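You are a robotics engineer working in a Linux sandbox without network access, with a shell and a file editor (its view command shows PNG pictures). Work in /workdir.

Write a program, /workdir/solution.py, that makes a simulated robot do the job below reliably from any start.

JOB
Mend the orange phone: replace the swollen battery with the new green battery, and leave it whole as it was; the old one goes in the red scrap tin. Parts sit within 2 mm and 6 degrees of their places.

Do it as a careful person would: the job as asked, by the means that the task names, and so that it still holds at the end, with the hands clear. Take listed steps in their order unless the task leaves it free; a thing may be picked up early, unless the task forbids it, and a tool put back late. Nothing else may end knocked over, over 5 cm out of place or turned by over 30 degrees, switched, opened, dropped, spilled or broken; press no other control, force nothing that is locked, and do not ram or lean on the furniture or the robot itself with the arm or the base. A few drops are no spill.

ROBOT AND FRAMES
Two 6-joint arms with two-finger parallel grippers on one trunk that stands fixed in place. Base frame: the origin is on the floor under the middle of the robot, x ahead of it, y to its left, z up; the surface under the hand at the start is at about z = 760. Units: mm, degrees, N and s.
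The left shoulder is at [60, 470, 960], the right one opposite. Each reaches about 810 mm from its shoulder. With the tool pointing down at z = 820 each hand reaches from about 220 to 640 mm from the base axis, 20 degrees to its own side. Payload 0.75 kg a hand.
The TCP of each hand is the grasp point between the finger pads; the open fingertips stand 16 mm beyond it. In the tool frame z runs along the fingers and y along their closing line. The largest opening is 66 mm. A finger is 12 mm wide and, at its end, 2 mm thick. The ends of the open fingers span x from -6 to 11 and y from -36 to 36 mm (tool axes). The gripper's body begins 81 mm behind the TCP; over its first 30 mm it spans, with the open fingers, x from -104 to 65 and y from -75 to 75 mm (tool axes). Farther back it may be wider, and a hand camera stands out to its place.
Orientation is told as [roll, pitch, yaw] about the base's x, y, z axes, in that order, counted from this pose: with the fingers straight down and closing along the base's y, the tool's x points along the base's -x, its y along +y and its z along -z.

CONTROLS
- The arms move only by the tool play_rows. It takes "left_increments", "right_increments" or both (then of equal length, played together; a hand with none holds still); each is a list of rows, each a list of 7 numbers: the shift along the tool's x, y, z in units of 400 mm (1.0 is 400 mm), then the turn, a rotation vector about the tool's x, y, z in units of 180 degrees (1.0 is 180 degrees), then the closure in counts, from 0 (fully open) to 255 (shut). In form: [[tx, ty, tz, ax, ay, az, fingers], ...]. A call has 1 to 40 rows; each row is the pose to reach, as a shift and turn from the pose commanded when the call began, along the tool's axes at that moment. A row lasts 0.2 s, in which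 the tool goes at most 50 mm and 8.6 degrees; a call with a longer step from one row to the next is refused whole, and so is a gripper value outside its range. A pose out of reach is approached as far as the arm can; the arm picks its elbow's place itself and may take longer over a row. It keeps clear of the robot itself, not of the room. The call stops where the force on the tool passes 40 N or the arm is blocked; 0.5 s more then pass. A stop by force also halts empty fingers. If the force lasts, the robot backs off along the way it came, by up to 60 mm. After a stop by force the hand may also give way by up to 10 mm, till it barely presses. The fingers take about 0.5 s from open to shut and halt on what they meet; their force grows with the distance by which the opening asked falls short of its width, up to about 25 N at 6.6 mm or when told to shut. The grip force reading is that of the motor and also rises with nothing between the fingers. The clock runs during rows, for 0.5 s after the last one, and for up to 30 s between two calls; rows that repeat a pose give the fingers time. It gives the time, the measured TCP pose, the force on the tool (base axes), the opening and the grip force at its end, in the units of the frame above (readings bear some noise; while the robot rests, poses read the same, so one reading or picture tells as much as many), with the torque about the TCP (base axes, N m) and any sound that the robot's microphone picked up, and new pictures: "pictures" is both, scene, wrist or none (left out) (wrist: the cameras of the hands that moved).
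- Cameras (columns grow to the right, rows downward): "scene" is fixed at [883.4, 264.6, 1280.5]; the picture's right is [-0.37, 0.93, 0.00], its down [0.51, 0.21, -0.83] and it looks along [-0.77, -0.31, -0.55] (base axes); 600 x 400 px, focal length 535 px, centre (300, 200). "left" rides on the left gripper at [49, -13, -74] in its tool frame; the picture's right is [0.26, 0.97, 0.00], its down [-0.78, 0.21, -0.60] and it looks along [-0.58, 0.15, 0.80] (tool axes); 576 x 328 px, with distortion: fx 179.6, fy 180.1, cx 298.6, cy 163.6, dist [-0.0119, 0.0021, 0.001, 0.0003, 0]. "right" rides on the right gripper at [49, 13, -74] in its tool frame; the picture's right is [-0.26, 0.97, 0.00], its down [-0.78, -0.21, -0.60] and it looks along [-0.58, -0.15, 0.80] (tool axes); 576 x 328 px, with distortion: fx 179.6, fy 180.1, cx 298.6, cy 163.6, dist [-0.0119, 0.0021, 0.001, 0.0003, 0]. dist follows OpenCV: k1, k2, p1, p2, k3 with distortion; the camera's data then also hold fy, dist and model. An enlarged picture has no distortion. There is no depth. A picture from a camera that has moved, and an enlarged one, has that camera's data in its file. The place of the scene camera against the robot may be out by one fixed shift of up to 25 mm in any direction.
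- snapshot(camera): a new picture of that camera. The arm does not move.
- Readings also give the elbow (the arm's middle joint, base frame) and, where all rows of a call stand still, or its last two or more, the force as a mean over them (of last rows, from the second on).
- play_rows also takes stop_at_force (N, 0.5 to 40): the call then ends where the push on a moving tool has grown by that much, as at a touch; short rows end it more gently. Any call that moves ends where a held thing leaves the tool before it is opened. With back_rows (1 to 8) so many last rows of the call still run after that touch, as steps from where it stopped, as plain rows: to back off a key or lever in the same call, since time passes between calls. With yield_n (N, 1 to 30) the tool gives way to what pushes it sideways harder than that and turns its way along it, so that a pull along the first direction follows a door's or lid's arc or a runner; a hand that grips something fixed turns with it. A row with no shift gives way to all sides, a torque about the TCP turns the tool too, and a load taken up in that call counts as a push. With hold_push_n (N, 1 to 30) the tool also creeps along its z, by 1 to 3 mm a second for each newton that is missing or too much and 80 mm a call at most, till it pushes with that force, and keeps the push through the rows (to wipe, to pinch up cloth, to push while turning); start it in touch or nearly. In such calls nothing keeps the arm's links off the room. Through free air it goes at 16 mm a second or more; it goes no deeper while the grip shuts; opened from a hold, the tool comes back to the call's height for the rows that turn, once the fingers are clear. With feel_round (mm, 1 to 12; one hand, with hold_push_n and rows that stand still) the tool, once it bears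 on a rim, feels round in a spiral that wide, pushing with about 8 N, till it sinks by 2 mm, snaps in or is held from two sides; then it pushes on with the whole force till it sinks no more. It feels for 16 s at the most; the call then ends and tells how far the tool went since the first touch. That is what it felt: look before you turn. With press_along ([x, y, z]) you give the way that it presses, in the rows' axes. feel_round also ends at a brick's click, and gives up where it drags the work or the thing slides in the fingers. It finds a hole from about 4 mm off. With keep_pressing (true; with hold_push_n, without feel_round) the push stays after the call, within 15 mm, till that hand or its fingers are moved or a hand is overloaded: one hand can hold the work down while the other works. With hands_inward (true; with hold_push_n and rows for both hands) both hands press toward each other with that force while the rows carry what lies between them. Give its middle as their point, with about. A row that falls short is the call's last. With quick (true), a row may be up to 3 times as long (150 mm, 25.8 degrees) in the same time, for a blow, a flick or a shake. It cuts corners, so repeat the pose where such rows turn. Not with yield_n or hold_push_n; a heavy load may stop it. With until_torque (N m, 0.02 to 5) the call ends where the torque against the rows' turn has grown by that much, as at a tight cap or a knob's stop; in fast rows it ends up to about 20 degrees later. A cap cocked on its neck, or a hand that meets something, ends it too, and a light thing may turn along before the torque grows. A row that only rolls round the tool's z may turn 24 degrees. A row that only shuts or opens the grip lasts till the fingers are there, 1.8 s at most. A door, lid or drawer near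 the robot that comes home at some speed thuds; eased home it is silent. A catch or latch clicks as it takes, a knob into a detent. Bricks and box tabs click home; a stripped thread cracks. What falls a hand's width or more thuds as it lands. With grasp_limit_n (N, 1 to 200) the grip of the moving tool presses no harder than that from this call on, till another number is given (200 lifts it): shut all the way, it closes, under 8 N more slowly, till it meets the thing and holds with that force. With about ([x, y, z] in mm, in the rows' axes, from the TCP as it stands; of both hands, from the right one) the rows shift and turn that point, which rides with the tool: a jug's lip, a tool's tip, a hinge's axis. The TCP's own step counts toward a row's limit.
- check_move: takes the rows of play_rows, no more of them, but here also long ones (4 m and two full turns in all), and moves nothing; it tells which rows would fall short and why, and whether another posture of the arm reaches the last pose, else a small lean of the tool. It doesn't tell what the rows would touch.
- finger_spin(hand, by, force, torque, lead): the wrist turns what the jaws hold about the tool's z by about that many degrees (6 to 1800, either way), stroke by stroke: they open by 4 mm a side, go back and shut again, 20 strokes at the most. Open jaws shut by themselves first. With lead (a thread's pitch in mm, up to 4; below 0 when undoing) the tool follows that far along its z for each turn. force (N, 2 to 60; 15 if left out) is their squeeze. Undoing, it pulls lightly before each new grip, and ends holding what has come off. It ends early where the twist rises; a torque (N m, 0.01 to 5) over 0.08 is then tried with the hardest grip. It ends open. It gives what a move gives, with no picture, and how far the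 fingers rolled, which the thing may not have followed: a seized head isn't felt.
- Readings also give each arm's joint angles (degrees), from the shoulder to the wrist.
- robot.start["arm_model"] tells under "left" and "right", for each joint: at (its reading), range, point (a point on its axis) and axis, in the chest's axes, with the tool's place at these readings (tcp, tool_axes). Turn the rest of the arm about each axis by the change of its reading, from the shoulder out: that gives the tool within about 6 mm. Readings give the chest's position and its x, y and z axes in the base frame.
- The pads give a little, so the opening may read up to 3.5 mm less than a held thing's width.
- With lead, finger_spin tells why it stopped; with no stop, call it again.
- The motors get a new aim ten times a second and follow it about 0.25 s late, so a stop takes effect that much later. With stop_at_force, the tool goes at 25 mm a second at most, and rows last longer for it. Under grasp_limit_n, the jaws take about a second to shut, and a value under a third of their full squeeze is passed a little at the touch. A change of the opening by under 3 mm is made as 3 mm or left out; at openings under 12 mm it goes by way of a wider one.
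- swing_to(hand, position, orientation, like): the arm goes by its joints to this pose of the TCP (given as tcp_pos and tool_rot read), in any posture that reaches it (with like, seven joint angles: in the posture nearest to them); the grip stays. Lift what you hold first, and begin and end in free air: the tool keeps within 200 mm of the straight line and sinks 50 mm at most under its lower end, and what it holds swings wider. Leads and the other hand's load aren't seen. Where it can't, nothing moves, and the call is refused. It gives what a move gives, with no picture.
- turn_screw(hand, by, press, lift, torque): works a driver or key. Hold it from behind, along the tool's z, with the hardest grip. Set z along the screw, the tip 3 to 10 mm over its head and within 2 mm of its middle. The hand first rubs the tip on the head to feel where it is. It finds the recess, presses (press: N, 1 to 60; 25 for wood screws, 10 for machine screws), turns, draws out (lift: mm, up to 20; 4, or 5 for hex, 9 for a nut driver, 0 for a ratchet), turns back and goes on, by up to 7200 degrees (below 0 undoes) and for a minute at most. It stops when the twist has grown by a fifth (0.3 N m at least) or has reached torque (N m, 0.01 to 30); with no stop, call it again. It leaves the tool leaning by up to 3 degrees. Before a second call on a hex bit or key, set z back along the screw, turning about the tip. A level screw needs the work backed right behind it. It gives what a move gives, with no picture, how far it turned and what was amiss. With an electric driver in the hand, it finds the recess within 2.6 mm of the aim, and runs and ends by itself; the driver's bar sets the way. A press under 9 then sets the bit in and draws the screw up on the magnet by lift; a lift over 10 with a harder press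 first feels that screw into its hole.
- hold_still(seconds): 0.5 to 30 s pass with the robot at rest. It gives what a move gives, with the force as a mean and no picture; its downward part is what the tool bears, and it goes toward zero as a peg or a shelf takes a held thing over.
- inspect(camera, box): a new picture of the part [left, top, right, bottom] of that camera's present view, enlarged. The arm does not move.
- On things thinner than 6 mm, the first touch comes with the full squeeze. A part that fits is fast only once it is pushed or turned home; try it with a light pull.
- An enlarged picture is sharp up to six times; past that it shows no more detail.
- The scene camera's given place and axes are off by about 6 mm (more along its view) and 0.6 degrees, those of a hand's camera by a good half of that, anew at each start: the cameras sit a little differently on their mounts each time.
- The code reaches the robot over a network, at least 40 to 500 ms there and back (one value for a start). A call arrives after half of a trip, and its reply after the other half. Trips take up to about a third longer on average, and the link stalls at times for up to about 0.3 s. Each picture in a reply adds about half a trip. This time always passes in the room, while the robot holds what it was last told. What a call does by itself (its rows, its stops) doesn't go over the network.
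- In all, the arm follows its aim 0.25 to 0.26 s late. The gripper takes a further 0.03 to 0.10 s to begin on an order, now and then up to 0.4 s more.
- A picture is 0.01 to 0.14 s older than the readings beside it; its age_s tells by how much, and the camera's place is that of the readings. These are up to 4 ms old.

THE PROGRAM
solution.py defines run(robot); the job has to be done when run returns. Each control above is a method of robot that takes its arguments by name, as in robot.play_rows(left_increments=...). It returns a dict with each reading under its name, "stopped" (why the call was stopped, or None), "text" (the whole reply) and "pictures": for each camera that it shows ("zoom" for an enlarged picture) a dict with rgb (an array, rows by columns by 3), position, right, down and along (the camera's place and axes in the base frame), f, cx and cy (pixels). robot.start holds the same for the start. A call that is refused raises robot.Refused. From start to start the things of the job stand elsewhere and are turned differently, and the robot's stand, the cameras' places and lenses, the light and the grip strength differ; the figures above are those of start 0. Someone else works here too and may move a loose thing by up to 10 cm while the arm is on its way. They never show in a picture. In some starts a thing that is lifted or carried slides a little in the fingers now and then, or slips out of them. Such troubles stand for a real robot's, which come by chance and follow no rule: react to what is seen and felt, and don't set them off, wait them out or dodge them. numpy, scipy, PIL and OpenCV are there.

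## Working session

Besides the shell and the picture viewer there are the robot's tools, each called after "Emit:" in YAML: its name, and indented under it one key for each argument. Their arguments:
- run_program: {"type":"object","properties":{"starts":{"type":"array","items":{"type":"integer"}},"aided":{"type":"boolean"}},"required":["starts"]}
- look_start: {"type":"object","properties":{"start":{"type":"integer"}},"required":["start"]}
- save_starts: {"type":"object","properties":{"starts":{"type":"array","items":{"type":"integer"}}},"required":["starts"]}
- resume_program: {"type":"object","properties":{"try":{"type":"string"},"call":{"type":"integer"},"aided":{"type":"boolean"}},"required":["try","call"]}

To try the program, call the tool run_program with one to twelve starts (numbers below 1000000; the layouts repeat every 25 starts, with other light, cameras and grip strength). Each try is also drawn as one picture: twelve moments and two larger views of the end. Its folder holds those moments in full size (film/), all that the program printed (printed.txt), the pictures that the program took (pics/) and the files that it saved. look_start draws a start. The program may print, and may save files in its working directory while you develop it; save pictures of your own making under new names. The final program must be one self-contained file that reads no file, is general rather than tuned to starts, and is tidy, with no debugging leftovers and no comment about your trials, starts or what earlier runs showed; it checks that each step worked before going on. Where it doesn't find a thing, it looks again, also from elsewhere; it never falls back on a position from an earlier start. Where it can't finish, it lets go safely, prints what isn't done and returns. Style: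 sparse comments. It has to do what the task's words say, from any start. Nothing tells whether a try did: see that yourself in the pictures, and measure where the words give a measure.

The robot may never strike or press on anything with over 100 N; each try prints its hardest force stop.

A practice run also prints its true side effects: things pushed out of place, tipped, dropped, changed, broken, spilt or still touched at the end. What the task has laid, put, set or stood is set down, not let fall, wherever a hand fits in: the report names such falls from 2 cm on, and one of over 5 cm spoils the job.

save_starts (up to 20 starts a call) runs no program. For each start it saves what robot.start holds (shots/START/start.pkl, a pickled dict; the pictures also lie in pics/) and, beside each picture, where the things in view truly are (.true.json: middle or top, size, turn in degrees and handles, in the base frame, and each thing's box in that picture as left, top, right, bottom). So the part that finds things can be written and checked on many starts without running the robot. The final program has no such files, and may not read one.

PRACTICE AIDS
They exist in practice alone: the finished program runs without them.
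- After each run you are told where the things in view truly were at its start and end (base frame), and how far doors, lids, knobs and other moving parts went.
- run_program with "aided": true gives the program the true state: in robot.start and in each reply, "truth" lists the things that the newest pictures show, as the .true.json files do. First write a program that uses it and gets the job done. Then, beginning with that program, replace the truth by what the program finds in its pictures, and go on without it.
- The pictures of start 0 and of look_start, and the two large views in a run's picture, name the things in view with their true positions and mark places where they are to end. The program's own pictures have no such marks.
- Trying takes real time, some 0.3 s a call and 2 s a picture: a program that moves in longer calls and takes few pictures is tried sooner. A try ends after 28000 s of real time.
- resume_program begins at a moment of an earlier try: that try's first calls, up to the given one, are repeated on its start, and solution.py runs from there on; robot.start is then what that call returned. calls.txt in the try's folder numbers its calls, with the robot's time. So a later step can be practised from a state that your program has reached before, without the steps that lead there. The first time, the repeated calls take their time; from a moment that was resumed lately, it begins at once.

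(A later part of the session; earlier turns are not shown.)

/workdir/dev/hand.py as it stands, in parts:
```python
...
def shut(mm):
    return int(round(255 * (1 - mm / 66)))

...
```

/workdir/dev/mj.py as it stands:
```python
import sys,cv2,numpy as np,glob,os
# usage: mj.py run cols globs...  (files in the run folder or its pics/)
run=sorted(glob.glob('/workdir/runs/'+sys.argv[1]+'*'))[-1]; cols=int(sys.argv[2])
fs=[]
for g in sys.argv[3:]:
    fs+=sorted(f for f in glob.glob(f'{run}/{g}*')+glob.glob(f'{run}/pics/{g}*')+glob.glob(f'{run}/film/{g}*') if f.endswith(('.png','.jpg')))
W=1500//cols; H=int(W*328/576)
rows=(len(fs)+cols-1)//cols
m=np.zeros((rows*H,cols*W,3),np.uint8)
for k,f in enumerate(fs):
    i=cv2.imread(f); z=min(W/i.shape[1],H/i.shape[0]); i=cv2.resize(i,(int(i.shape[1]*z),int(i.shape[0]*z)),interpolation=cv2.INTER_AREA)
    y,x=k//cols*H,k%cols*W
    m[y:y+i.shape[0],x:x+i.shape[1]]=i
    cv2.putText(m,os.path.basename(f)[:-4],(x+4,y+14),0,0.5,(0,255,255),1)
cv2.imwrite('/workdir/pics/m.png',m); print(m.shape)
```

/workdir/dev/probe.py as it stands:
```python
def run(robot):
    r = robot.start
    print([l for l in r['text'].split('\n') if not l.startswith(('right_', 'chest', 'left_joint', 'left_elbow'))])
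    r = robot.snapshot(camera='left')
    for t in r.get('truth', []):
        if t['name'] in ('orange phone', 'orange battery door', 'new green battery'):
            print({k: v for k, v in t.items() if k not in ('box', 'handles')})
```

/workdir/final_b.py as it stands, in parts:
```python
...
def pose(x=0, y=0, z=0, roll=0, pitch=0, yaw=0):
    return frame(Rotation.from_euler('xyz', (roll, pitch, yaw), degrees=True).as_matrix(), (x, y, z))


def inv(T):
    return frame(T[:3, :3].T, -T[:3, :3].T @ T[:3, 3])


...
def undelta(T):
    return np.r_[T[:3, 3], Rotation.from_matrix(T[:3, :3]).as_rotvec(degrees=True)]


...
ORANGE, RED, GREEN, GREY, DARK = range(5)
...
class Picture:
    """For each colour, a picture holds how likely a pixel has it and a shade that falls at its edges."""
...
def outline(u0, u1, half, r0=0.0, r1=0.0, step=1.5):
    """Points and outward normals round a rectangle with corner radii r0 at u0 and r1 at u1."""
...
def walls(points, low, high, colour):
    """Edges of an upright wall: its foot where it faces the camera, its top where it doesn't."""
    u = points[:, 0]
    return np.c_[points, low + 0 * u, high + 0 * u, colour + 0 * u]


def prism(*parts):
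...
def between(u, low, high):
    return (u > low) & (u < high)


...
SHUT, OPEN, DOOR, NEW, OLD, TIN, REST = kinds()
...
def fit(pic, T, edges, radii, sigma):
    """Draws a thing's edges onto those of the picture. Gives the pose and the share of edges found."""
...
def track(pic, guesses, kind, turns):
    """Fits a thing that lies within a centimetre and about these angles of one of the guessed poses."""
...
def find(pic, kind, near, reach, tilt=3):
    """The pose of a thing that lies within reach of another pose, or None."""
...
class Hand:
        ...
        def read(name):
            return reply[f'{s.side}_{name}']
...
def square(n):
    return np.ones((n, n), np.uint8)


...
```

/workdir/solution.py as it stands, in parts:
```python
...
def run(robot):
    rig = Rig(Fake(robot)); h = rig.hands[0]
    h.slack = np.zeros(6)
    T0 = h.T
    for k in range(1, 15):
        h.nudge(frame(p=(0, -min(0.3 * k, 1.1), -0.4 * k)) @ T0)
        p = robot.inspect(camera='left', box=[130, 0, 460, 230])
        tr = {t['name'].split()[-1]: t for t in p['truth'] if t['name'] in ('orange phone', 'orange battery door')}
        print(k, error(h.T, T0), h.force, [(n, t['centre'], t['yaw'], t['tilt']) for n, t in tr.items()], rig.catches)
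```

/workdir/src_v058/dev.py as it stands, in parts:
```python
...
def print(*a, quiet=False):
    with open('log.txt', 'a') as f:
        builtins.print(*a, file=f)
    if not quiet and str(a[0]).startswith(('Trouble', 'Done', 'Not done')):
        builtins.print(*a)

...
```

Emit:
resume_program:
  try: "059_start203"
  call: 268
  aided: true

```text
start 203: the program ran to its end; ended at 442 s after 30 calls; force stops 0; side effects: none; picture: runs/065_start203/film.png
truly, at the start (base frame, mm): orange phone middle [378.0, -152.0, 767.0], turned -83.0 degrees; new green battery middle [411.0, -50.0, 779.0], turned -75.0 degrees; orange battery door middle [363.0, -154.0, 772.0], turned -83.0 degrees; red scrap tin top [451.0, 126.0, 764.0], turned -44.0 degrees; red scrap tin middle [451.0, 126.0, 771.0], turned -44.0 degrees; battery rest middle [411.0, -50.0, 768.0], turned -75.0 degrees; cross-head screwdriver middle [662.0, -130.0, 765.0], turned -2.0 degrees; cleaning brush middle [670.0, -195.0, 768.0], turned 0.0 degrees; star screwdriver middle [662.0, -102.0, 765.0], turned 1.0 degrees; flat screwdriver middle [662.0, -74.0, 765.0], turned 4.0 degrees; scrap circuit board middle [663.0, 155.0, 765.0], turned -87.0 degrees; small steel dish middle [700.0, -275.0, 774.0], turned -90.0 degrees; scrap tray middle [660.0, 210.0, 775.0], turned -87.0 degrees; scrap circuit board middle [660.0, 211.0, 765.0], turned -87.0 degrees; plastic pry tool middle [660.0, -35.0, 762.0], turned 2.0 degrees; black test lead plug middle [645.0, -474.0, 797.0], turned -90.0 degrees
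truly, at the end (base frame, mm): orange phone middle [354.0, 57.0, 767.0], turned -180.0 degrees; orange battery door middle [353.0, 74.0, 773.0], turned -179.0 degrees; swollen battery middle [451.0, 125.0, 767.0], turned 136.0 degrees; red scrap tin middle [451.0, 126.0, 771.0], turned -44.0 degrees; battery rest middle [411.0, -50.0, 768.0], turned -75.0 degrees; cleaning brush middle [670.0, -195.0, 768.0], turned 0.0 degrees; cross-head screwdriver middle [662.0, -130.0, 765.0], turned -2.0 degrees; star screwdriver middle [662.0, -102.0, 765.0], turned 1.0 degrees; scrap circuit board middle [663.0, 155.0, 765.0], turned -87.0 degrees; flat screwdriver middle [662.0, -74.0, 765.0], turned 4.0 degrees; plastic pry tool middle [660.0, -35.0, 762.0], turned 2.0 degrees; scrap tray middle [660.0, 210.0, 775.0], turned -87.0 degrees; scrap circuit board middle [660.0, 211.0, 765.0], turned -87.0 degrees; small steel dish middle [700.0, -275.0, 774.0], turned -90.0 degrees; scrap circuit board middle [657.0, 267.0, 765.0], turned -87.0 degrees; black test lead middle [710.0, -382.0, 765.0]
1 [-0.4  0.1 -0.1  0.   0.1 -0. ] [ 0.8 -0.3 -0.3] [('phone', [354.0, 57.0, 767.0], -180.0, 0), ('door', [353.0, 74.0, 773.0], -179.0, 0)] 0
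2 [-1.1 -0.7 -0.1  0.1 -0.1  0. ] [-0.3  0.6 -0.1] [('phone', [354.0, 57.0, 767.0], -180.0, 0), ('door', [353.0, 74.0, 773.0], -179.0, 0)] 0
3 [-1.  -0.6 -0.2  0.1 -0.2 -0. ] [-0.7  1.2  0.6] [('phone', [354.0, 57.0, 767.0], -180.0, 0), ('door', [353.0, 74.0, 773.0], -179.0, 0)] 0
4 [-0.7 -1.1  0.1 -0.  -0.2 -0.1] [-1.2  2.5  1.3] [('phone', [354.0, 57.0, 767.0], -180.0, 0), ('door', [353.0, 74.0, 773.0], -179.0, 0)] 0
5 [-0.1 -2.1 -0.4 -0.1 -0.2 -0. ] [-1.4  2.5  2.3] [('phone', [354.0, 57.0, 767.0], -180.0, 0), ('door', [353.0, 74.0, 773.0], -179.0, 0)] 0
6 [ 1.  -1.7 -1.7 -0.1 -0.1  0.2] [-0.6  1.   1.4] [('phone', [354.0, 57.0, 767.0], -180.0, 0), ('door', [353.0, 74.0, 773.0], -179.0, 0)] 0
7 [ 1.3 -1.5 -2.3 -0.4  0.1 -0. ] [ 1.1 -0.1  0.8] [('phone', [354.0, 57.0, 767.0], -180.0, 0), ('door', [353.0, 74.0, 773.0], -179.0, 0)] 0
8 [ 0.1  0.3 -4.3  0.   0.4  0.2] [-0.9  0.5  0.8] [('phone', [354.0, 57.0, 767.0], -180.0, 0), ('door', [353.0, 74.0, 773.0], -179.0, 0)] 0
9 [-0.   0.5 -4.7  0.4  0.2  0.2] [ 0.6  0.  -1.1] [('phone', [354.0, 57.0, 767.0], -180.0, 0), ('door', [353.0, 74.0, 773.0], -179.0, 0)] 0
10 [ 0.8 -1.4 -4.1  0.1 -0.3  0.2] [ 1.8 -1.9 -0.7] [('phone', [354.0, 57.0, 767.0], -180.0, 0), ('door', [353.0, 74.0, 773.0], -179.0, 0)] 0
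11 [-0.6 -2.3 -4.4 -0.3 -0.1 -0.1] [ 2.3 -3.2 -1.6] [('phone', [354.0, 57.0, 767.0], -180.0, 0), ('door', [353.0, 74.0, 773.0], -179.0, 0)] 0
12 [-0.4 -0.4 -4.8  0.1 -0.  -0.1] [-1.5  1.1  0.1] [('phone', [354.0, 57.0, 767.0], -180.0, 0), ('door', [353.0, 74.0, 773.0], -179.0, 0)] 0
13 [-0.  -0.9 -4.2  0.   0.  -0.2] [-2.6  2.3  0.6] [('phone', [354.0, 57.0, 767.0], -180.0, 0), ('door', [353.0, 74.0, 773.0], -179.0, 0)] 0
14 [-0.1 -0.8 -5.5  0.1  0.1 -0.1] [-2.3  2.4  0.5] [('phone', [354.0, 57.0, 767.0], -180.0, 0), ('door', [353.0, 74.0, 773.0], -179.0, 0)] 0
```

```bash
cd /workdir && sed -i 's/    h.slack = np.zeros(6)/    h.slack = np.zeros(6); h.asked = 0/' solution.py
```

```text
(no output)
```

Emit:
resume_program:
  try: "059_start203"
  call: 268
  aided: true

```text
start 203: the program ran to its end; ended at 442 s after 30 calls; force stops 0; side effects: rp cover is still touched; picture: runs/066_start203/film.png
truly, at the start (base frame, mm): orange phone middle [378.0, -152.0, 767.0], turned -83.0 degrees; new green battery middle [411.0, -50.0, 779.0], turned -75.0 degrees; orange battery door middle [363.0, -154.0, 772.0], turned -83.0 degrees; red scrap tin top [451.0, 126.0, 764.0], turned -44.0 degrees; red scrap tin middle [451.0, 126.0, 771.0], turned -44.0 degrees; battery rest middle [411.0, -50.0, 768.0], turned -75.0 degrees; cross-head screwdriver middle [662.0, -130.0, 765.0], turned -2.0 degrees; cleaning brush middle [670.0, -195.0, 768.0], turned 0.0 degrees; star screwdriver middle [662.0, -102.0, 765.0], turned 1.0 degrees; flat screwdriver middle [662.0, -74.0, 765.0], turned 4.0 degrees; scrap circuit board middle [663.0, 155.0, 765.0], turned -87.0 degrees; small steel dish middle [700.0, -275.0, 774.0], turned -90.0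 degrees; scrap tray middle [660.0, 210.0, 775.0], turned -87.0 degrees; scrap circuit board middle [660.0, 211.0, 765.0], turned -87.0 degrees; plastic pry tool middle [660.0, -35.0, 762.0], turned 2.0 degrees; black test lead plug middle [645.0, -474.0, 797.0], turned -90.0 degrees
truly, at the end (base frame, mm): orange phone middle [355.0, 57.0, 767.0], turned -180.0 degrees; orange battery door middle [355.0, 72.0, 773.0], turned -180.0 degrees; swollen battery middle [451.0, 125.0, 767.0], turned 136.0 degrees; red scrap tin top [451.0, 126.0, 764.0], turned -44.0 degrees; red scrap tin middle [451.0, 126.0, 771.0], turned -44.0 degrees; battery rest middle [411.0, -50.0, 768.0], turned -75.0 degrees; cleaning brush middle [670.0, -195.0, 768.0], turned 0.0 degrees; cross-head screwdriver middle [662.0, -130.0, 765.0], turned -2.0 degrees; star screwdriver middle [662.0, -102.0, 765.0], turned 1.0 degrees; scrap circuit board middle [663.0, 155.0, 765.0], turned -87.0 degrees; flat screwdriver middle [662.0, -74.0, 765.0], turned 4.0 degrees; plastic pry tool middle [660.0, -35.0, 762.0], turned 2.0 degrees; scrap tray middle [660.0, 210.0, 775.0], turned -87.0 degrees; scrap circuit board middle [660.0, 211.0, 765.0], turned -87.0 degrees; small steel dish middle [700.0, -275.0, 774.0], turned -90.0 degrees; scrap circuit board middle [657.0, 267.0, 765.0], turned -87.0 degrees
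1 [-0.4  0.1 -0.1  0.   0.1 -0. ] [ 0.8 -0.3 -0.3] [('phone', [354.0, 57.0, 767.0], -180.0, 0), ('door', [353.0, 74.0, 776.0], -179.0, 1)] 0
2 [-1.1 -0.7 -0.1  0.1 -0.1  0. ] [-0.3  0.6 -0.1] [('phone', [354.0, 57.0, 767.0], -180.0, 0), ('door', [352.0, 74.0, 776.0], -179.0, 1)] 0
3 [-1.1 -0.6 -0.2  0.1 -0.2 -0. ] [-0.7  1.2  0.5] [('phone', [354.0, 57.0, 767.0], -180.0, 0), ('door', [352.0, 74.0, 776.0], -179.0, 1)] 0
4 [-0.7 -1.1  0.1 -0.  -0.2 -0.1] [-1.3  2.5  1.2] [('phone', [354.0, 57.0, 767.0], -180.0, 0), ('door', [352.0, 73.0, 776.0], -180.0, 1)] 0
5 [ 0.  -1.9 -0.5 -0.1 -0.2 -0. ] [-1.4  2.5  2.2] [('phone', [354.0, 57.0, 767.0], -180.0, 0), ('door', [354.0, 73.0, 775.0], -179.0, 1)] 0
6 [ 0.9 -1.  -2.5 -0.1  0.   0.1] [-1.3  1.8  1.3] [('phone', [354.0, 58.0, 767.0], -179.0, 0), ('door', [354.0, 73.0, 774.0], -179.0, 1)] 0
7 [ 0.8 -1.3 -2.4 -0.1  0.1  0.3] [-2.   1.9  0.5] [('phone', [354.0, 58.0, 767.0], -179.0, 0), ('door', [354.0, 73.0, 774.0], -179.0, 1)] 0
8 [ 1.4 -2.5 -1.9 -0.5 -0.2  0.2] [ 0.2 -0.4  1.1] [('phone', [355.0, 57.0, 767.0], -179.0, 0), ('door', [355.0, 72.0, 774.0], -179.0, 1)] 0
9 [ 0.7 -1.5 -3.1 -0.2  0.1  0.4] [-1.8  1.4  2.4] [('phone', [354.0, 57.0, 767.0], -179.0, 0), ('door', [354.0, 73.0, 773.0], -179.0, 1)] 0
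10 [ 0.7 -1.5 -3.1 -0.2  0.1  0.4] [ 0.5 -0.5  2.2] [('phone', [354.0, 57.0, 767.0], -179.0, 0), ('door', [354.0, 73.0, 773.0], -179.0, 1)] 0
11 [ 0.6 -1.6 -3.1 -0.2  0.   0.1] [ 0.4 -0.9  3. ] [('phone', [354.0, 57.0, 767.0], -179.0, 0), ('door', [354.0, 73.0, 773.0], -179.0, 1)] 0
12 [ 0.6 -1.6 -3.1  0.1 -0.1  0.1] [-0.8  2.5  5.1] [('phone', [354.0, 57.0, 767.0], -179.0, 0), ('door', [354.0, 73.0, 773.0], -179.0, 1)] 0
13 [ 0.6 -1.6 -3.3  0.2 -0.1  0. ] [0.1 0.5 7.7] [('phone', [354.0, 57.0, 767.0], -179.0, 0), ('door', [354.0, 73.0, 773.0], -179.0, 1)] 0
14 [ 1.6 -2.8 -3.4 -0.6 -0.3 -0.5] [-0.3  1.5  8.2] [('phone', [355.0, 57.0, 767.0], -180.0, 0), ('door', [355.0, 72.0, 773.0], -180.0, 1)] 0
```

```bash
cd /workdir && cp dev/probe.py solution.py
```

```text
(no output)
```

Emit:
resume_program:
  try: "059_start203"
  call: 270
  aided: true

```text
start 203: the program ran to its end; ended at 421 s after 1 calls; force stops 0; side effects: rp cover is still touched; picture: runs/067_start203/film.png
truly, at the start (base frame, mm): orange phone middle [378.0, -152.0, 767.0], turned -83.0 degrees; new green battery middle [411.0, -50.0, 779.0], turned -75.0 degrees; orange battery door middle [363.0, -154.0, 772.0], turned -83.0 degrees; red scrap tin top [451.0, 126.0, 764.0], turned -44.0 degrees; red scrap tin middle [451.0, 126.0, 771.0], turned -44.0 degrees; battery rest middle [411.0, -50.0, 768.0], turned -75.0 degrees; cross-head screwdriver middle [662.0, -130.0, 765.0], turned -2.0 degrees; cleaning brush middle [670.0, -195.0, 768.0], turned 0.0 degrees; star screwdriver middle [662.0, -102.0, 765.0], turned 1.0 degrees; flat screwdriver middle [662.0, -74.0, 765.0], turned 4.0 degrees; scrap circuit board middle [663.0, 155.0, 765.0], turned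 -87.0 degrees; small steel dish middle [700.0, -275.0, 774.0], turned -90.0 degrees; scrap tray middle [660.0, 210.0, 775.0], turned -87.0 degrees; scrap circuit board middle [660.0, 211.0, 765.0], turned -87.0 degrees; plastic pry tool middle [660.0, -35.0, 762.0], turned 2.0 degrees; black test lead plug middle [645.0, -474.0, 797.0], turned -90.0 degrees
truly, at the end (base frame, mm): orange phone middle [354.0, 57.0, 767.0], turned -180.0 degrees; orange battery door middle [353.0, 74.0, 775.0], turned -179.0 degrees; swollen battery middle [451.0, 125.0, 767.0], turned 136.0 degrees; red scrap tin top [451.0, 126.0, 764.0], turned -44.0 degrees; red scrap tin middle [451.0, 126.0, 771.0], turned -44.0 degrees; battery rest middle [411.0, -50.0, 768.0], turned -75.0 degrees; cleaning brush middle [670.0, -195.0, 768.0], turned 0.0 degrees; cross-head screwdriver middle [662.0, -130.0, 765.0], turned -2.0 degrees; star screwdriver middle [662.0, -102.0, 765.0], turned 1.0 degrees; scrap circuit board middle [663.0, 155.0, 765.0], turned -87.0 degrees; flat screwdriver middle [662.0, -74.0, 765.0], turned 4.0 degrees; plastic pry tool middle [660.0, -35.0, 762.0], turned 2.0 degrees; scrap tray middle [660.0, 210.0, 775.0], turned -87.0 degrees; scrap circuit board middle [660.0, 211.0, 765.0], turned -87.0 degrees; small steel dish middle [700.0, -275.0, 774.0], turned -90.0 degrees; scrap circuit board middle [657.0, 267.0, 765.0], turned -87.0 degrees
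['time_s: 420.3', 'left_tcp_pos: [350.5, 75.9, 787.7]', 'left_tool_rot: [-2.3, 19.2, 87.6]', 'left_ft_force: [-2.9, 2.6, 0.9]', 'left_torque: [0.02, 0.01, -0.02]', 'left_opening: 47.1', 'left_finger_force: 32.6', "left joints allow a turn about the tool's z of: [290.0, -50.0]"]
{'name': 'orange phone', 'centre': [354.0, 57.0, 767.0], 'size': [48.0, 112.0, 14.0], 'yaw': -180.0, 'tilt': 0, 'foot_top_z': [760.0, 774.0]}
{'name': 'orange battery door', 'centre': [353.0, 74.0, 775.0], 'size': [50.0, 82.0, 5.0], 'yaw': -179.0, 'tilt': 1, 'foot_top_z': [772.0, 778.0]}
```

```bash
cd /workdir && cp final_b.py solution.py
ls runs/059_start209 runs/058_start142 | grep -v '^fit' | head -40; ls -d runs/05[2-8]*/pics | wc -l; ls dev; cat runs/059_start209/printed.txt; ls runs/059_start209/pics/*.png | xargs -n1 basename | tail -42 | tr '\n' ' '
```

```text
runs/058_start142:
calls.txt
film
film.png
log.txt
looks.pkl
pics
printed.txt
solution.py
stepfindthings.pkl
stepfitbattery.pkl
stepputback.pkl
stepputtin.pkl
steprefitdoor.pkl
steptakedoor.pkl

runs/059_start209:
calls.txt
film
film.png
pics
printed.txt
solution.py
17
arm.py
base.py
brief.sh
e1.py
e2.py
e3.py
e4.py
ends.sh
hand.py
harness.py
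kin.py
lib.py
load.py
looks.py
mj.py
mont.py
names.py
probe.py
slides.py
sub.py
t1.py
t2.py
vis.py
Trouble: the phone is not where it was
Done.
212_zoom.png 216_left.png 217_zoom.png 222_zoom.png 231_zoom.png 242_zoom.png 247_zoom.png 249_scene.png 251_left.png 252_zoom.png 255_zoom.png 260_zoom.png 263_zoom.png 266_left.png 267_zoom.png 276_zoom.png 284_zoom.png 287_scene.png 290_zoom.png 303_left.png 304_zoom.png 306_scene.png 308_left.png 309_zoom.png 313_zoom.png 316_zoom.png 318_zoom.png 322_left.png 323_zoom.png 330_zoom.png 336_zoom.png 342_zoom.png 350_zoom.png 352_scene.png 354_left.png 355_zoom.png 357_zoom.png 365_zoom.png 367_zoom.png 371_zoom.png 384_left.png 385_zoom.png 
```

```bash
cd /workdir && grep -n '#DEV' src/job.py src/see.py src/arm.py src/plan.py src/bench.py | cut -c1-220; cat src/x8.py; cat dev/sub.py
```

```text
src/job.py:27:            seen(s, None, s.scene, thing, T, 0, 'scene')  #DEV
src/job.py:51:                note('hunt', thing.name, x, y, pic.found)  #DEV
src/job.py:66:            seen(s, hand, pic, part, T, share, 'held')  #DEV
src/job.py:82:            seen(s, hand, pic, thing, T, pic.found, 'wide')  #DEV
src/job.py:91:            seen(s, hand, pic, thing, T, share, 'zoom')  #DEV
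src/job.py:98:            note(hand.side, 'skew', rel(frame(hand.skew))[3:], 'lift', hand.lift)  #DEV
src/job.py:147:        note('drawn', shift, hand.force)  #DEV
src/job.py:176:                note('narrowed', hand.opening)  #DEV
src/job.py:225:        note('fetch', thing.name, hand.side, reltip(grip), cost)  #DEV
src/job.py:257:                note('pull', worker.T[2, 3] - start[2, 3], worker.force, np.linalg.norm(worker.force), 'at', worker.T[:3, 3], 'holder', holder.T[:3, 3], holder.force, s.rig.catches)  #DEV
src/job.py:269:        note('phone to', rel(goal))  #DEV
src/job.py:279:        note('misfit', off)  #DEV
src/job.py:308:            note('press', hand.T[:3, 3], hand.force, s.rig.catches)  #DEV
src/job.py:333:        note('tug', (part.T - s.phone.T @ part.seat)[:3, 3])  #DEV
src/job.py:388:                troubled(s)  #DEV
src/job.py:416:        note('shift', shift)  #DEV
src/job.py:487:                troubled(s)  #DEV
src/job.py:493:    robot = Counted(robot)  #DEV
src/job.py:499:        begin(job, name)  #DEV
src/see.py:269:    pic.last = dict(uv=uv, ok=ok, shown=shown, res=target - at, P=P, b=b)  #DEV
src/see.py:294:                found[-1] += (score, share)  #DEV
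src/see.py:295:    pic.found = np.round([f[2:] for f in sorted(found, key=lambda f: -f[0])], 2).tolist()  #DEV
src/see.py:296:    if found: fit(pic, max(found, key=lambda f: f[0])[1], kind.edges, (3,), sigma)  #DEV
src/arm.py:111:        if heard and control != 'play_rows': note('HEARD in', control, heard)  #DEV
src/arm.py:124:            log(s, part, reply)  #DEV
src/arm.py:238:        note(s.side, 'settled', _, error(s.T, goal)[:3] @ axes, e[3:], 'F', s.force)  #DEV
src/arm.py:246:        note(s.side, 'lowered', _, error(s.T, goal), 'F', s.force)  #DEV
src/arm.py:288:        note(s.side, 'calibration', undelta(inv(s.T) @ T), share)  #DEV
src/plan.py:58:        note('scrapped', s.tin.gap(s.old.box() * (1, 1, 0)).max(), (s.old.T - s.tin.T)[2, 3])  #DEV


_play = Rig.play
_rng = np.random.default_rng()
_drops = {}
_job = []
_init = Job.__init__
def _keep(s, robot):
    _init(s, robot)
    _job.append(s)
Job.__init__ = _keep
def _dropping(s, paths, hold=0):
    job = _job[-1]
    for h, p in paths.items():
        thing = job.site.held(h)
        if thing and h.holds() and len(p) > 2 and thing.T[2, 3] > BENCH + 22 and np.linalg.norm((p[-1] - p[0])[:2, 3]) > 25 and p[-1][2, 3] > BENCH + 22:
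            key = (thing.name, job.old.within is job.tin)
            if _drops.get(key, 0) < (1 if thing is job.phone else 2) and _rng.random() < (0.3 if thing is job.phone else 0.7):
                def hemmed(T):
                    A = T @ thing.place
                    sole = apply(level(A), thing.kind.sole) * (1, 1, 0) + (0, 0, BENCH)
                    return min(o.gap(sole).min() for o in job.site.lying()) < 6
                ks = [k for k in range(len(p)) if hemmed(p[k])] or list(range(len(p)))
                k = ks[_rng.integers(len(ks))]
                _drops[key] = _drops.get(key, 0) + 1
                _play(s, {h: p[:k + 1]}, 2)
                h.asked = min(h.opening + 8, WIDE)
                _play(s, {h: [h.command]}, 4)
                h.jaws(0)
                s.call('snapshot', camera='scene')
                print('DROPPED', thing.name)
                raise Trouble('injected drop of the ' + thing.name)
    return _play(s, paths, hold)
Rig.play = _dropping
def sub(path, old, new, count=1):
    path='/workdir/src/'+path+'.py'
    s=open(path).read()
    assert old in s, (path, old)
    open(path,'w').write(s.replace(old,new,count))
def between(path, a, b, new):
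    path='/workdir/src/'+path+'.py'
    s=open(path).read()
    i=s.index(a); j=s.index(b,i+1) if b else len(s)
    open(path,'w').write(s[:i]+new+s[j:])
```

```bash
cd /workdir && python3 dev/mj.py 059_start209 3 267 276 284 323 330 336 342 350 385
```

```text
(852, 1500, 3)
```

View /workdir/pics/m.png

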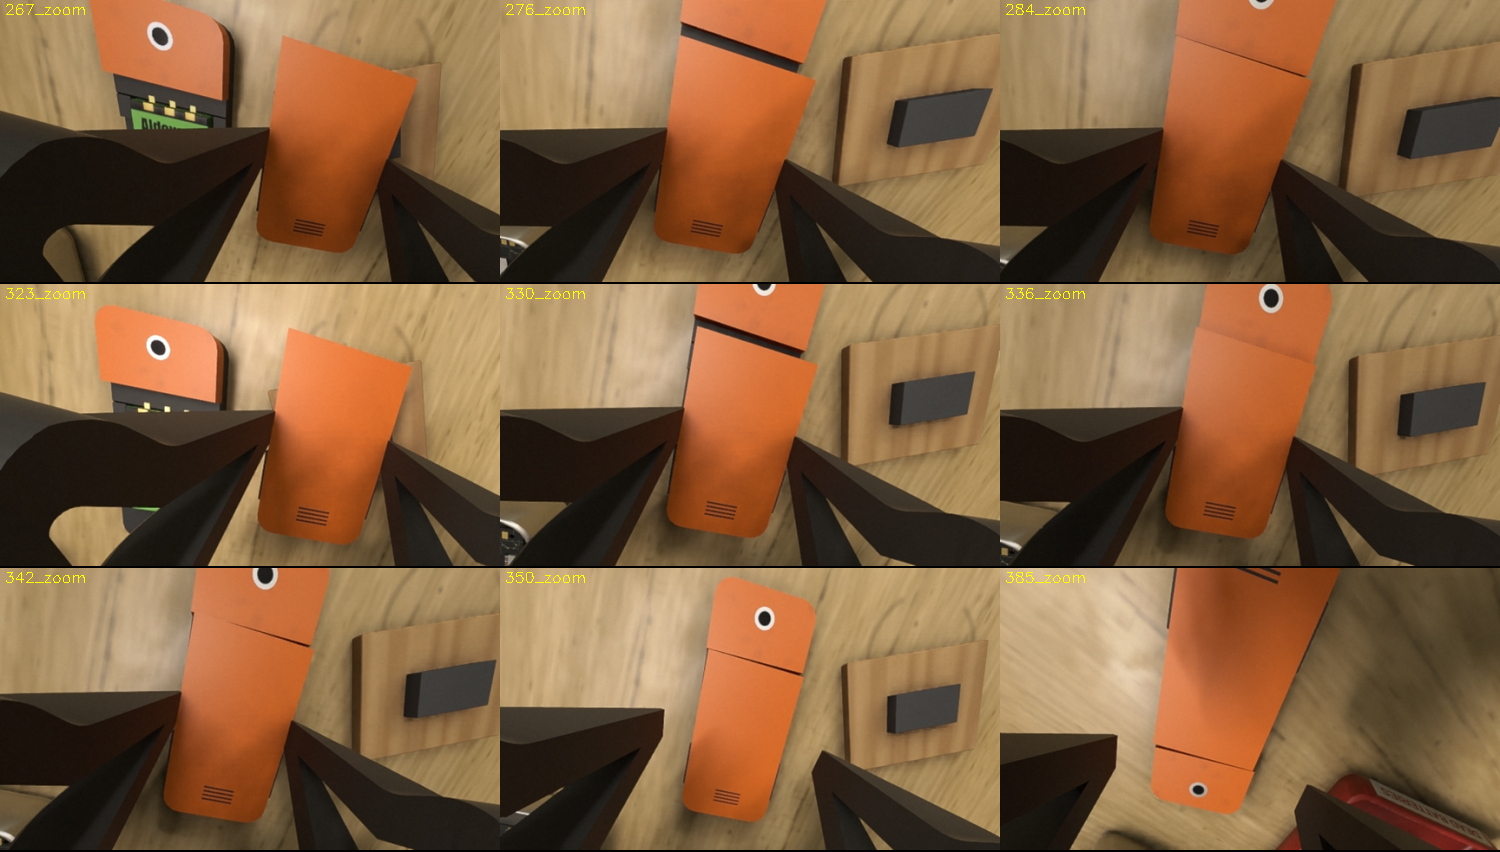

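```bash
cd /workdir && cat runs/0[45]*/log.txt | grep 'fetch door' | awk '{print $3,$4,$5,$6,$7,$8,$9,$10}' | sed 's/\] .*/]/' | sort | uniq -c | sort -rn | head -12
cat > /tmp/shutpics.py <<'E'
# collect zoom pictures of the shut phone with a fitted pose
import glob,json,pickle,sys,os
exec(open('/workdir/final_b.py').read())
def load(f):
    d=json.load(open(f[:-4]+'.json')); d['rgb']=cv2.imread(f)[...,::-1]; return Picture(d)
out=[]
for run in sorted(glob.glob('/workdir/runs/059_*')):
    fs=sorted(glob.glob(run+'/pics/*_zoom.png'))
    for f in fs[2:6]+fs[-14:]:
        pic=load(f); eye=pic.place[:3,3]
        if eye[2]<885: continue
        m=(pic.likely[ORANGE]>0.5).astype(np.uint8)
        n,lab,st,c=cv2.connectedComponentsWithStats(cv2.morphologyEx(m,cv2.MORPH_CLOSE,square(9)))
        if n<2: continue
        k=1+st[1:,4].argmax()
        if st[k,4]<9000: continue
        d=pic.data; ray=pic.place[:3,:3]@[(c[k,0]-d['cx'])/d['f'],(c[k,1]-d['cy'])/d['f'],1]
        p=eye+ray*(774-eye[2])/ray[2]
        T=None
        for z in (760,770,750):
            T=find(pic,SHUT,pose(p[0],p[1],z),40,4)
            if T is not None: break
        if T is None: print(f,'none'); continue
        T,share=track(pic,[T],SHUT,(15,15,20))
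        out.append((f,T,share))
        print(f[14:],round(share,2),flush=True)
pickle.dump(out,open('/workdir/dev/shut.pkl','wb'))
E
python3 /tmp/shutpics.py | awk '{printf "%s %s; ", substr($1,length($1)-20,12),$2} END{print ""}'
```

```text
     65 left [ -8. 0. 2.4 0. 20. 180.
     42 left [ -8. 0. 1.6 0. 10. 180.
     17 left [ -8. 0. 3.2 0. 30. 180.
      9 left [ -8. 0. 0.7 0. 0. 180.
      5 right [ -8. 0. 0.7 0. 0. 180.
      4 right [ -8. 0. 1.6 0. 10. 180.
      4 left [-8. 0. 0.7 0. 0. 0. ]
      3 right [ -8. 0. 1.6 0. -10. 180.
      3 left [-32. 0. 0.7 0. 0. 180. ]
      1 right [-8. 0. 3.2 0. 30. 0. ]
      1 right [ -8. 0. 2.4 0. 20. 180.
      1 left [14. 0. 2.4 0. 20. 0. ]
200/pics/014 1.0; 200/pics/023 1.0; 200/pics/351 1.0; 200/pics/356 1.0; 200/pics/369 none; 200/pics/374 none; 200/pics/397 1.0; 201/pics/014 0.96; 201/pics/261 0.41; 201/pics/290 1.0; 202/pics/014 0.87; 202/pics/018 0.97; 202/pics/026 0.94; 202/pics/271 0.41; 202/pics/291 0.93; 202/pics/324 0.97; 203/pics/017 0.96; 203/pics/025 1.0; 203/pics/365 0.68; 203/pics/373 0.71; 203/pics/378 0.57; 203/pics/386 0.72; 203/pics/391 0.6; 203/pics/399 0.77; 203/pics/404 0.53; 203/pics/412 0.58; 203/pics/417 0.61; 203/pics/425 0.72; 204/pics/015 1.0; 204/pics/024 0.94; 204/pics/294 0.55; 204/pics/299 0.74; 204/pics/307 0.68; 204/pics/331 1.0; 204/pics/336 0.95; 204/pics/350 none; 204/pics/360 0.99; 205/pics/010 0.88; 205/pics/019 0.9; 205/pics/028 0.94; 205/pics/274 0.44; 205/pics/299 1.0; 205/pics/304 0.95; 205/pics/321 none; 205/pics/331 0.97; 206/pics/014 1.0; 206/pics/023 1.0; 206/pics/259 0.55; 206/pics/295 1.0; 206/pics/300 1.0; 206/pics/316 none; 206/pics/326 1.0; 207/pics/015 0.99; 207/pics/024 0.95; 207/pics/256 none; 207/pics/280 1.0; 207/pics/285 0.96; 207/pics/314 0.94; 208/pics/015 0.98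; 208/pics/024 0.98; 208/pics/198 none; 208/pics/212 none; 208/pics/217 none; 208/pics/233 none; 208/pics/242 none; 208/pics/248 none; 208/pics/258 none; 208/pics/265 none; 208/pics/274 none; 208/pics/281 none; 208/pics/290 none; 209/pics/015 0.99; 209/pics/024 0.95; 209/pics/323 0.55; 209/pics/350 0.82; 209/pics/355 0.74; 209/pics/371 none; 209/pics/385 0.77; 210/pics/014 1.0; 210/pics/023 1.0; 210/pics/263 0.49; 210/pics/297 1.0; 210/pics/302 0.94; 210/pics/323 none; 210/pics/335 0.99; 211/pics/017 1.0; 211/pics/025 0.99; 211/pics/254 0.41; 211/pics/280 1.0; 211/pics/312 0.93; 
```

```bash
cd /workdir && cat > /tmp/gauge.py <<'E'
import glob,json,pickle,sys,os,time
exec(open('/workdir/final_b.py').read())
np.set_printoptions(suppress=True,precision=1,linewidth=200)
def load(f):
    d=json.load(open(f[:-4]+'.json')); d['rgb']=cv2.imread(f)[...,::-1]; return Picture(d)
whole = outline(-56, 56, 24, 9, 9)
lens = walls(outline(39.4, 48.6, 4.6, 4.6, 4.6) * (1, 1, -1, -1), 14.1, 14.1, ORANGE)
head=np.vstack([walls(whole[whole[:,0]>26],6.5,14,ORANGE),lens])
tail=whole[whole[:,0]<26]
tail=walls(tail,np.where(between(tail[:, 0], -42, -18), 14, 9),14,ORANGE)
def shut(A):
    E=np.c_[tail[:,:2]@A[:2,:2].T+A[:2,3],tail[:,2:4]@A[:2,:2].T,tail[:,4:]]
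    return prism(head,E)
FLAT=(50,50,.001,.001,.001,20)
for f,T,share in pickle.load(open('/workdir/dev/shut.pkl','rb')):
    if share<0.56 and '203' not in f: continue
    pic=load(f); A=np.eye(4); o=[]; t=time.time()
    for radii in ((16,10,6,3,2),(6,3,2),(4,2),(4,2)):
        (cap,a),(rear,b)=fit(pic,T,prism(head),radii,FLAT),fit(pic,T@A,prism(tail),radii,FLAT)
        A=inv(cap)@rear
        T,sh=fit(pic,cap,shut(A),radii,(50,50,50,15,15,20))
        o.append(undelta(pose(15)@A@pose(-15))[[0,1,5]])
    print(f[23:35],round(share,2),'->',round(sh,2),round(a,2),round(b,2),*o,round(time.time()-t,1))
E
python3 /tmp/gauge.py
```

```text
200/pics/014 1.0 -> 1.0 1.0 1.0 [ 0.  0. -0.] [ 0.  0. -0.] [ 0.   0.  -0.1] [ 0.   0.  -0.1] 0.2
200/pics/023 1.0 -> 0.99 0.99 0.99 [ 0.   0.2 -0.2] [ 0.1  0.2 -0.3] [ 0.1  0.2 -0.3] [ 0.1  0.2 -0.3] 0.2
200/pics/351 1.0 -> 1.0 1.0 1.0 [0.  0.1 0.4] [ 0.  -0.   0.5] [-0.  -0.1  0.6] [-0.  -0.1  0.7] 0.2
200/pics/356 1.0 -> 1.0 1.0 1.0 [0.  0.2 0.2] [0.1 0.1 0.2] [0.1 0.1 0.3] [0.1 0.1 0.2] 0.2
200/pics/397 1.0 -> 1.0 1.0 1.0 [0.  0.1 0.2] [0.1 0.  0.3] [0.1 0.  0.3] [0.1 0.  0.3] 0.2
201/pics/014 0.96 -> 0.97 1.0 0.94 [ 0. -0.  0.] [ 0.1 -0.1  0. ] [ 0.1 -0.   0. ] [ 0.1 -0.   0. ] 0.2
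201/pics/290 1.0 -> 1.0 1.0 1.0 [-0.  -0.1 -0.3] [-0.  -0.1 -0.3] [ 0.  -0.  -0.3] [ 0.  -0.  -0.3] 0.2
202/pics/014 0.87 -> 0.87 0.78 0.96 [ 0.7 -0.1  0.1] [ 0.7 -0.1  0.1] [ 0.7 -0.1  0.1] [ 0.7 -0.1  0.2] 0.2
202/pics/018 0.97 -> 0.97 0.98 0.98 [ 0.   0.1 -0.1] [ 0.1  0.1 -0.1] [ 0.1  0.1 -0.1] [ 0.1  0.1 -0.1] 0.2
202/pics/026 0.94 -> 0.94 0.98 0.94 [ 0.   0.1 -0.1] [ 0.   0.1 -0.1] [ 0.1  0.1 -0.1] [ 0.1  0.1 -0.1] 0.2
202/pics/291 0.93 -> 0.93 1.0 0.89 [ 0.  -0.1 -0.1] [ 0.  -0.1 -0.1] [ 0.  -0.  -0.1] [ 0.1 -0.  -0.1] 0.2
202/pics/324 0.97 -> 0.97 0.95 0.99 [-0.  -0.  -0.1] [-0.1 -0.  -0.1] [-0.1  0.  -0.2] [-0.1  0.  -0.2] 0.2
203/pics/017 0.96 -> 0.96 1.0 0.94 [ 0.  -0.1  0.2] [ 0.  -0.2  0.2] [ 0.  -0.2  0.2] [ 0.1 -0.2  0.2] 0.2
203/pics/025 1.0 -> 1.0 1.0 1.0 [ 0.1 -0.2  0.2] [ 0.1 -0.2  0.2] [ 0.2 -0.2  0.2] [ 0.2 -0.1  0.2] 0.2
203/pics/365 0.68 -> 0.68 0.83 0.59 [-1.4  0.1 -0.1] [-1.5  0.2 -0.1] [-1.5  0.2 -0.2] [-1.5  0.2 -0.2] 0.2
203/pics/373 0.71 -> 0.7 0.87 0.59 [0.4 0.1 0. ] [ 0.4  0.1 -0. ] [ 0.4  0.1 -0. ] [ 0.4  0.1 -0. ] 0.2
203/pics/378 0.57 -> 0.98 0.99 0.97 [-0.3 -1.   6.2] [-0.4 -0.9  6.3] [-0.4 -0.8  6.3] [-0.5 -0.8  6.3] 0.2
203/pics/386 0.72 -> 0.71 0.87 0.59 [0.4 0.1 0. ] [ 0.3  0.1 -0. ] [ 0.4  0.1 -0.1] [ 0.4  0.2 -0.1] 0.2
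203/pics/391 0.6 -> 0.99 0.95 0.89 [0. 1. 4.] [-0.6  1.1  4. ] [-0.9  0.6  4.4] [-1.2  0.2  4.8] 0.2
203/pics/399 0.77 -> 0.74 0.86 0.65 [-0.   0.1  0. ] [0.  0.1 0. ] [ 0.   0.2 -0. ] [ 0.   0.2 -0. ] 0.2
203/pics/404 0.53 -> 0.98 0.99 0.97 [-0.4 -1.2  6.5] [-0.5 -1.   6.5] [-0.5 -1.   6.4] [-0.6 -1.   6.4] 0.2
203/pics/412 0.58 -> 0.97 0.98 0.97 [-0.3 -0.9  6.5] [-0.4 -1.   6.5] [-0.4 -0.9  6.5] [-0.4 -1.   6.5] 0.2
203/pics/417 0.61 -> 0.99 1.0 0.9 [0.1 0.8 3.9] [-0.7  0.9  4. ] [-0.9  0.6  4.4] [-1.1  0.1  4.9] 0.2
203/pics/425 0.72 -> 0.72 0.88 0.6 [0.4 0.  0.1] [0.4 0.  0. ] [0.4 0.  0. ] [0.4 0.1 0. ] 0.2
204/pics/015 1.0 -> 0.99 1.0 1.0 [ 0.  -0.1  0.1] [ 0.  -0.1  0.1] [ 0.  -0.1  0.1] [ 0.  -0.1  0.1] 0.2
204/pics/024 0.94 -> 0.95 0.92 0.96 [ 0.   0.1 -0.1] [ 0.   0.1 -0.1] [ 0.   0.1 -0.1] [ 0.1  0.1 -0.1] 0.2
204/pics/299 0.74 -> 0.77 0.92 0.68 [-0.   0.9  0.9] [-0.   1.2  0.9] [-0.   1.3  0.8] [-0.1  1.4  0.7] 0.2
204/pics/307 0.68 -> 0.77 0.94 0.65 [0.4 0.8 1.6] [0.4 0.8 1.9] [0.4 0.7 2. ] [0.4 0.7 2. ] 0.2
204/pics/331 1.0 -> 1.0 1.0 0.99 [0.  0.  0.3] [ 0.  -0.   0.4] [ 0.1 -0.1  0.4] [ 0.1 -0.1  0.4] 0.2
204/pics/336 0.95 -> 0.95 0.99 0.91 [-0.3  0.   0.4] [-0.3 -0.   0.4] [-0.3 -0.   0.4] [-0.3 -0.   0.4] 0.2
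204/pics/360 0.99 -> 1.0 1.0 1.0 [0.  0.2 0.2] [0.1 0.1 0.2] [0.1 0.1 0.3] [0.1 0.1 0.3] 0.2
205/pics/010 0.88 -> 0.88 0.77 1.0 [-0. -0.  0.] [-0. -0.  0.] [ 0. -0.  0.] [ 0. -0.  0.] 0.2
205/pics/019 0.9 -> 0.89 0.92 0.88 [ 0.1  0.1 -0.2] [ 0.1  0.1 -0.2] [ 0.2  0.1 -0.1] [ 0.2  0.1 -0.1] 0.2
205/pics/028 0.94 -> 0.94 0.91 0.96 [ 0.1  0.1 -0.1] [ 0.1  0.1 -0.1] [ 0.1  0.1 -0.1] [ 0.2  0.1 -0.1] 0.2
205/pics/299 1.0 -> 1.0 1.0 1.0 [ 0.  -0.1  0.2] [ 0.  -0.1  0.3] [ 0.  -0.1  0.3] [ 0.  -0.1  0.3] 0.2
205/pics/304 0.95 -> 0.95 0.98 0.92 [0.  0.  0.1] [0.1 0.  0.2] [ 0.1 -0.   0.2] [ 0.2 -0.   0.2] 0.2
205/pics/331 0.97 -> 0.98 0.95 0.99 [0.  0.1 0. ] [0.1 0.1 0. ] [0.1 0.1 0. ] [0.1 0.1 0. ] 0.2
206/pics/014 1.0 -> 1.0 1.0 1.0 [ 0.  0. -0.] [ 0.1  0.  -0. ] [0.1 0.  0. ] [0.2 0.  0. ] 0.2
206/pics/023 1.0 -> 1.0 1.0 1.0 [ 0.  -0.1  0.2] [ 0.1 -0.2  0.2] [ 0.1 -0.2  0.2] [ 0.1 -0.2  0.3] 0.2
206/pics/295 1.0 -> 1.0 1.0 1.0 [ 0.1 -0.2  0.1] [ 0.1 -0.2  0.1] [ 0.1 -0.2  0.1] [ 0.1 -0.1  0.1] 0.2
206/pics/300 1.0 -> 1.0 1.0 1.0 [ 0.  -0.1  0. ] [ 0.1 -0.1  0. ] [ 0.1 -0.1  0. ] [ 0.1 -0.1  0. ] 0.2
206/pics/326 1.0 -> 1.0 1.0 1.0 [ 0.   0.  -0.2] [ 0.   0.  -0.3] [ 0.   0.  -0.3] [ 0.   0.  -0.2] 0.2
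207/pics/015 0.99 -> 0.98 0.93 1.0 [ 0.   0.  -0.1] [ 0.1  0.1 -0.1] [ 0.1  0.1 -0.1] [ 0.1  0.1 -0.1] 0.2
207/pics/024 0.95 -> 0.95 0.92 0.99 [ 0.   0.  -0.1] [ 0.   0.  -0.1] [ 0.1  0.1 -0.1] [ 0.1  0.1 -0.1] 0.2
207/pics/280 1.0 -> 1.0 1.0 1.0 [-0.   0.   0.1] [-0.   0.   0.1] [-0.   0.   0.1] [-0.   0.   0.1] 0.2
207/pics/285 0.96 -> 0.95 1.0 0.91 [ 0.  -0.   0.2] [ 0.1 -0.   0.2] [ 0.1 -0.   0.2] [ 0.1 -0.1  0.2] 0.2
207/pics/314 0.94 -> 0.94 0.9 0.96 [0.1 0.1 0.1] [0.1 0.1 0. ] [0.1 0.1 0. ] [0.2 0.1 0. ] 0.2
208/pics/015 0.98 -> 0.98 0.95 1.0 [ 0.   0.1 -0.1] [ 0.1  0.1 -0.1] [ 0.1  0.1 -0.1] [ 0.2  0.1 -0.1] 0.2
208/pics/024 0.98 -> 0.98 0.97 0.99 [ 0.   0.1 -0.1] [ 0.1  0.1 -0.1] [ 0.1  0.1 -0.1] [ 0.1  0.1 -0.1] 0.2
209/pics/015 0.99 -> 0.99 0.98 1.0 [ 0.   0.1 -0.1] [-0.   0.2 -0.2] [ 0.   0.2 -0.2] [-0.   0.2 -0.2] 0.1
209/pics/024 0.95 -> 0.94 0.94 0.96 [-0. -0.  0.] [-0. -0.  0.] [-0. -0.  0.] [-0. -0.  0.] 0.1
209/pics/350 0.82 -> 0.98 1.0 0.97 [-0.  -0.3 -1.1] [-0.1  0.1 -1.7] [-0.2  0.3 -1.9] [-0.2  0.3 -2. ] 0.1
209/pics/355 0.74 -> 0.94 1.0 0.89 [ 0.1 -0.1 -1.3] [-0.7 -0.  -1.4] [-0.8 -0.  -1.4] [-0.8 -0.  -1.5] 0.1
209/pics/385 0.77 -> 0.98 0.95 1.0 [-0.8  0.  -1.5] [-0.6  0.  -1.5] [-0.6  0.  -1.5] [-0.6  0.  -1.5] 0.1
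210/pics/014 1.0 -> 1.0 1.0 1.0 [-0.  -0.   0.1] [-0. -0.  0.] [-0.1 -0.   0. ] [-0.1 -0.   0. ] 0.1
210/pics/023 1.0 -> 1.0 1.0 1.0 [ 0.   0.  -0.1] [ 0.   0.1 -0.1] [ 0.   0.  -0.1] [ 0.1  0.  -0.1] 0.1
210/pics/297 1.0 -> 1.0 1.0 1.0 [ 0.  -0.   0.4] [ 0.  -0.1  0.5] [ 0.  -0.1  0.5] [ 0.  -0.1  0.5] 0.1
210/pics/302 0.94 -> 0.93 1.0 0.89 [-0.   0.   0.2] [0.  0.1 0.2] [0.  0.1 0.2] [0.1 0.1 0.2] 0.1
210/pics/335 0.99 -> 0.99 1.0 0.98 [ 0.  -0.1  0.5] [ 0.1 -0.   0.4] [ 0.1 -0.   0.4] [ 0.2 -0.   0.4] 0.1
211/pics/017 1.0 -> 1.0 1.0 1.0 [ 0.   0.1 -0.1] [ 0.1  0.1 -0.1] [ 0.1  0.1 -0.1] [ 0.1  0.1 -0.1] 0.1
211/pics/025 0.99 -> 0.99 0.98 1.0 [ 0.   0.1 -0.1] [ 0.   0.1 -0.2] [ 0.1  0.1 -0.2] [ 0.1  0.1 -0.2] 0.1
211/pics/280 1.0 -> 1.0 1.0 1.0 [ 0.1 -0.   0.2] [ 0.1 -0.1  0.2] [ 0.1 -0.1  0.2] [ 0.1 -0.   0.2] 0.1
211/pics/312 0.93 -> 0.94 0.93 0.93 [0.  0.1 0. ] [0.1 0.1 0. ] [0.1 0.1 0. ] [0.2 0.1 0. ] 0.1
```

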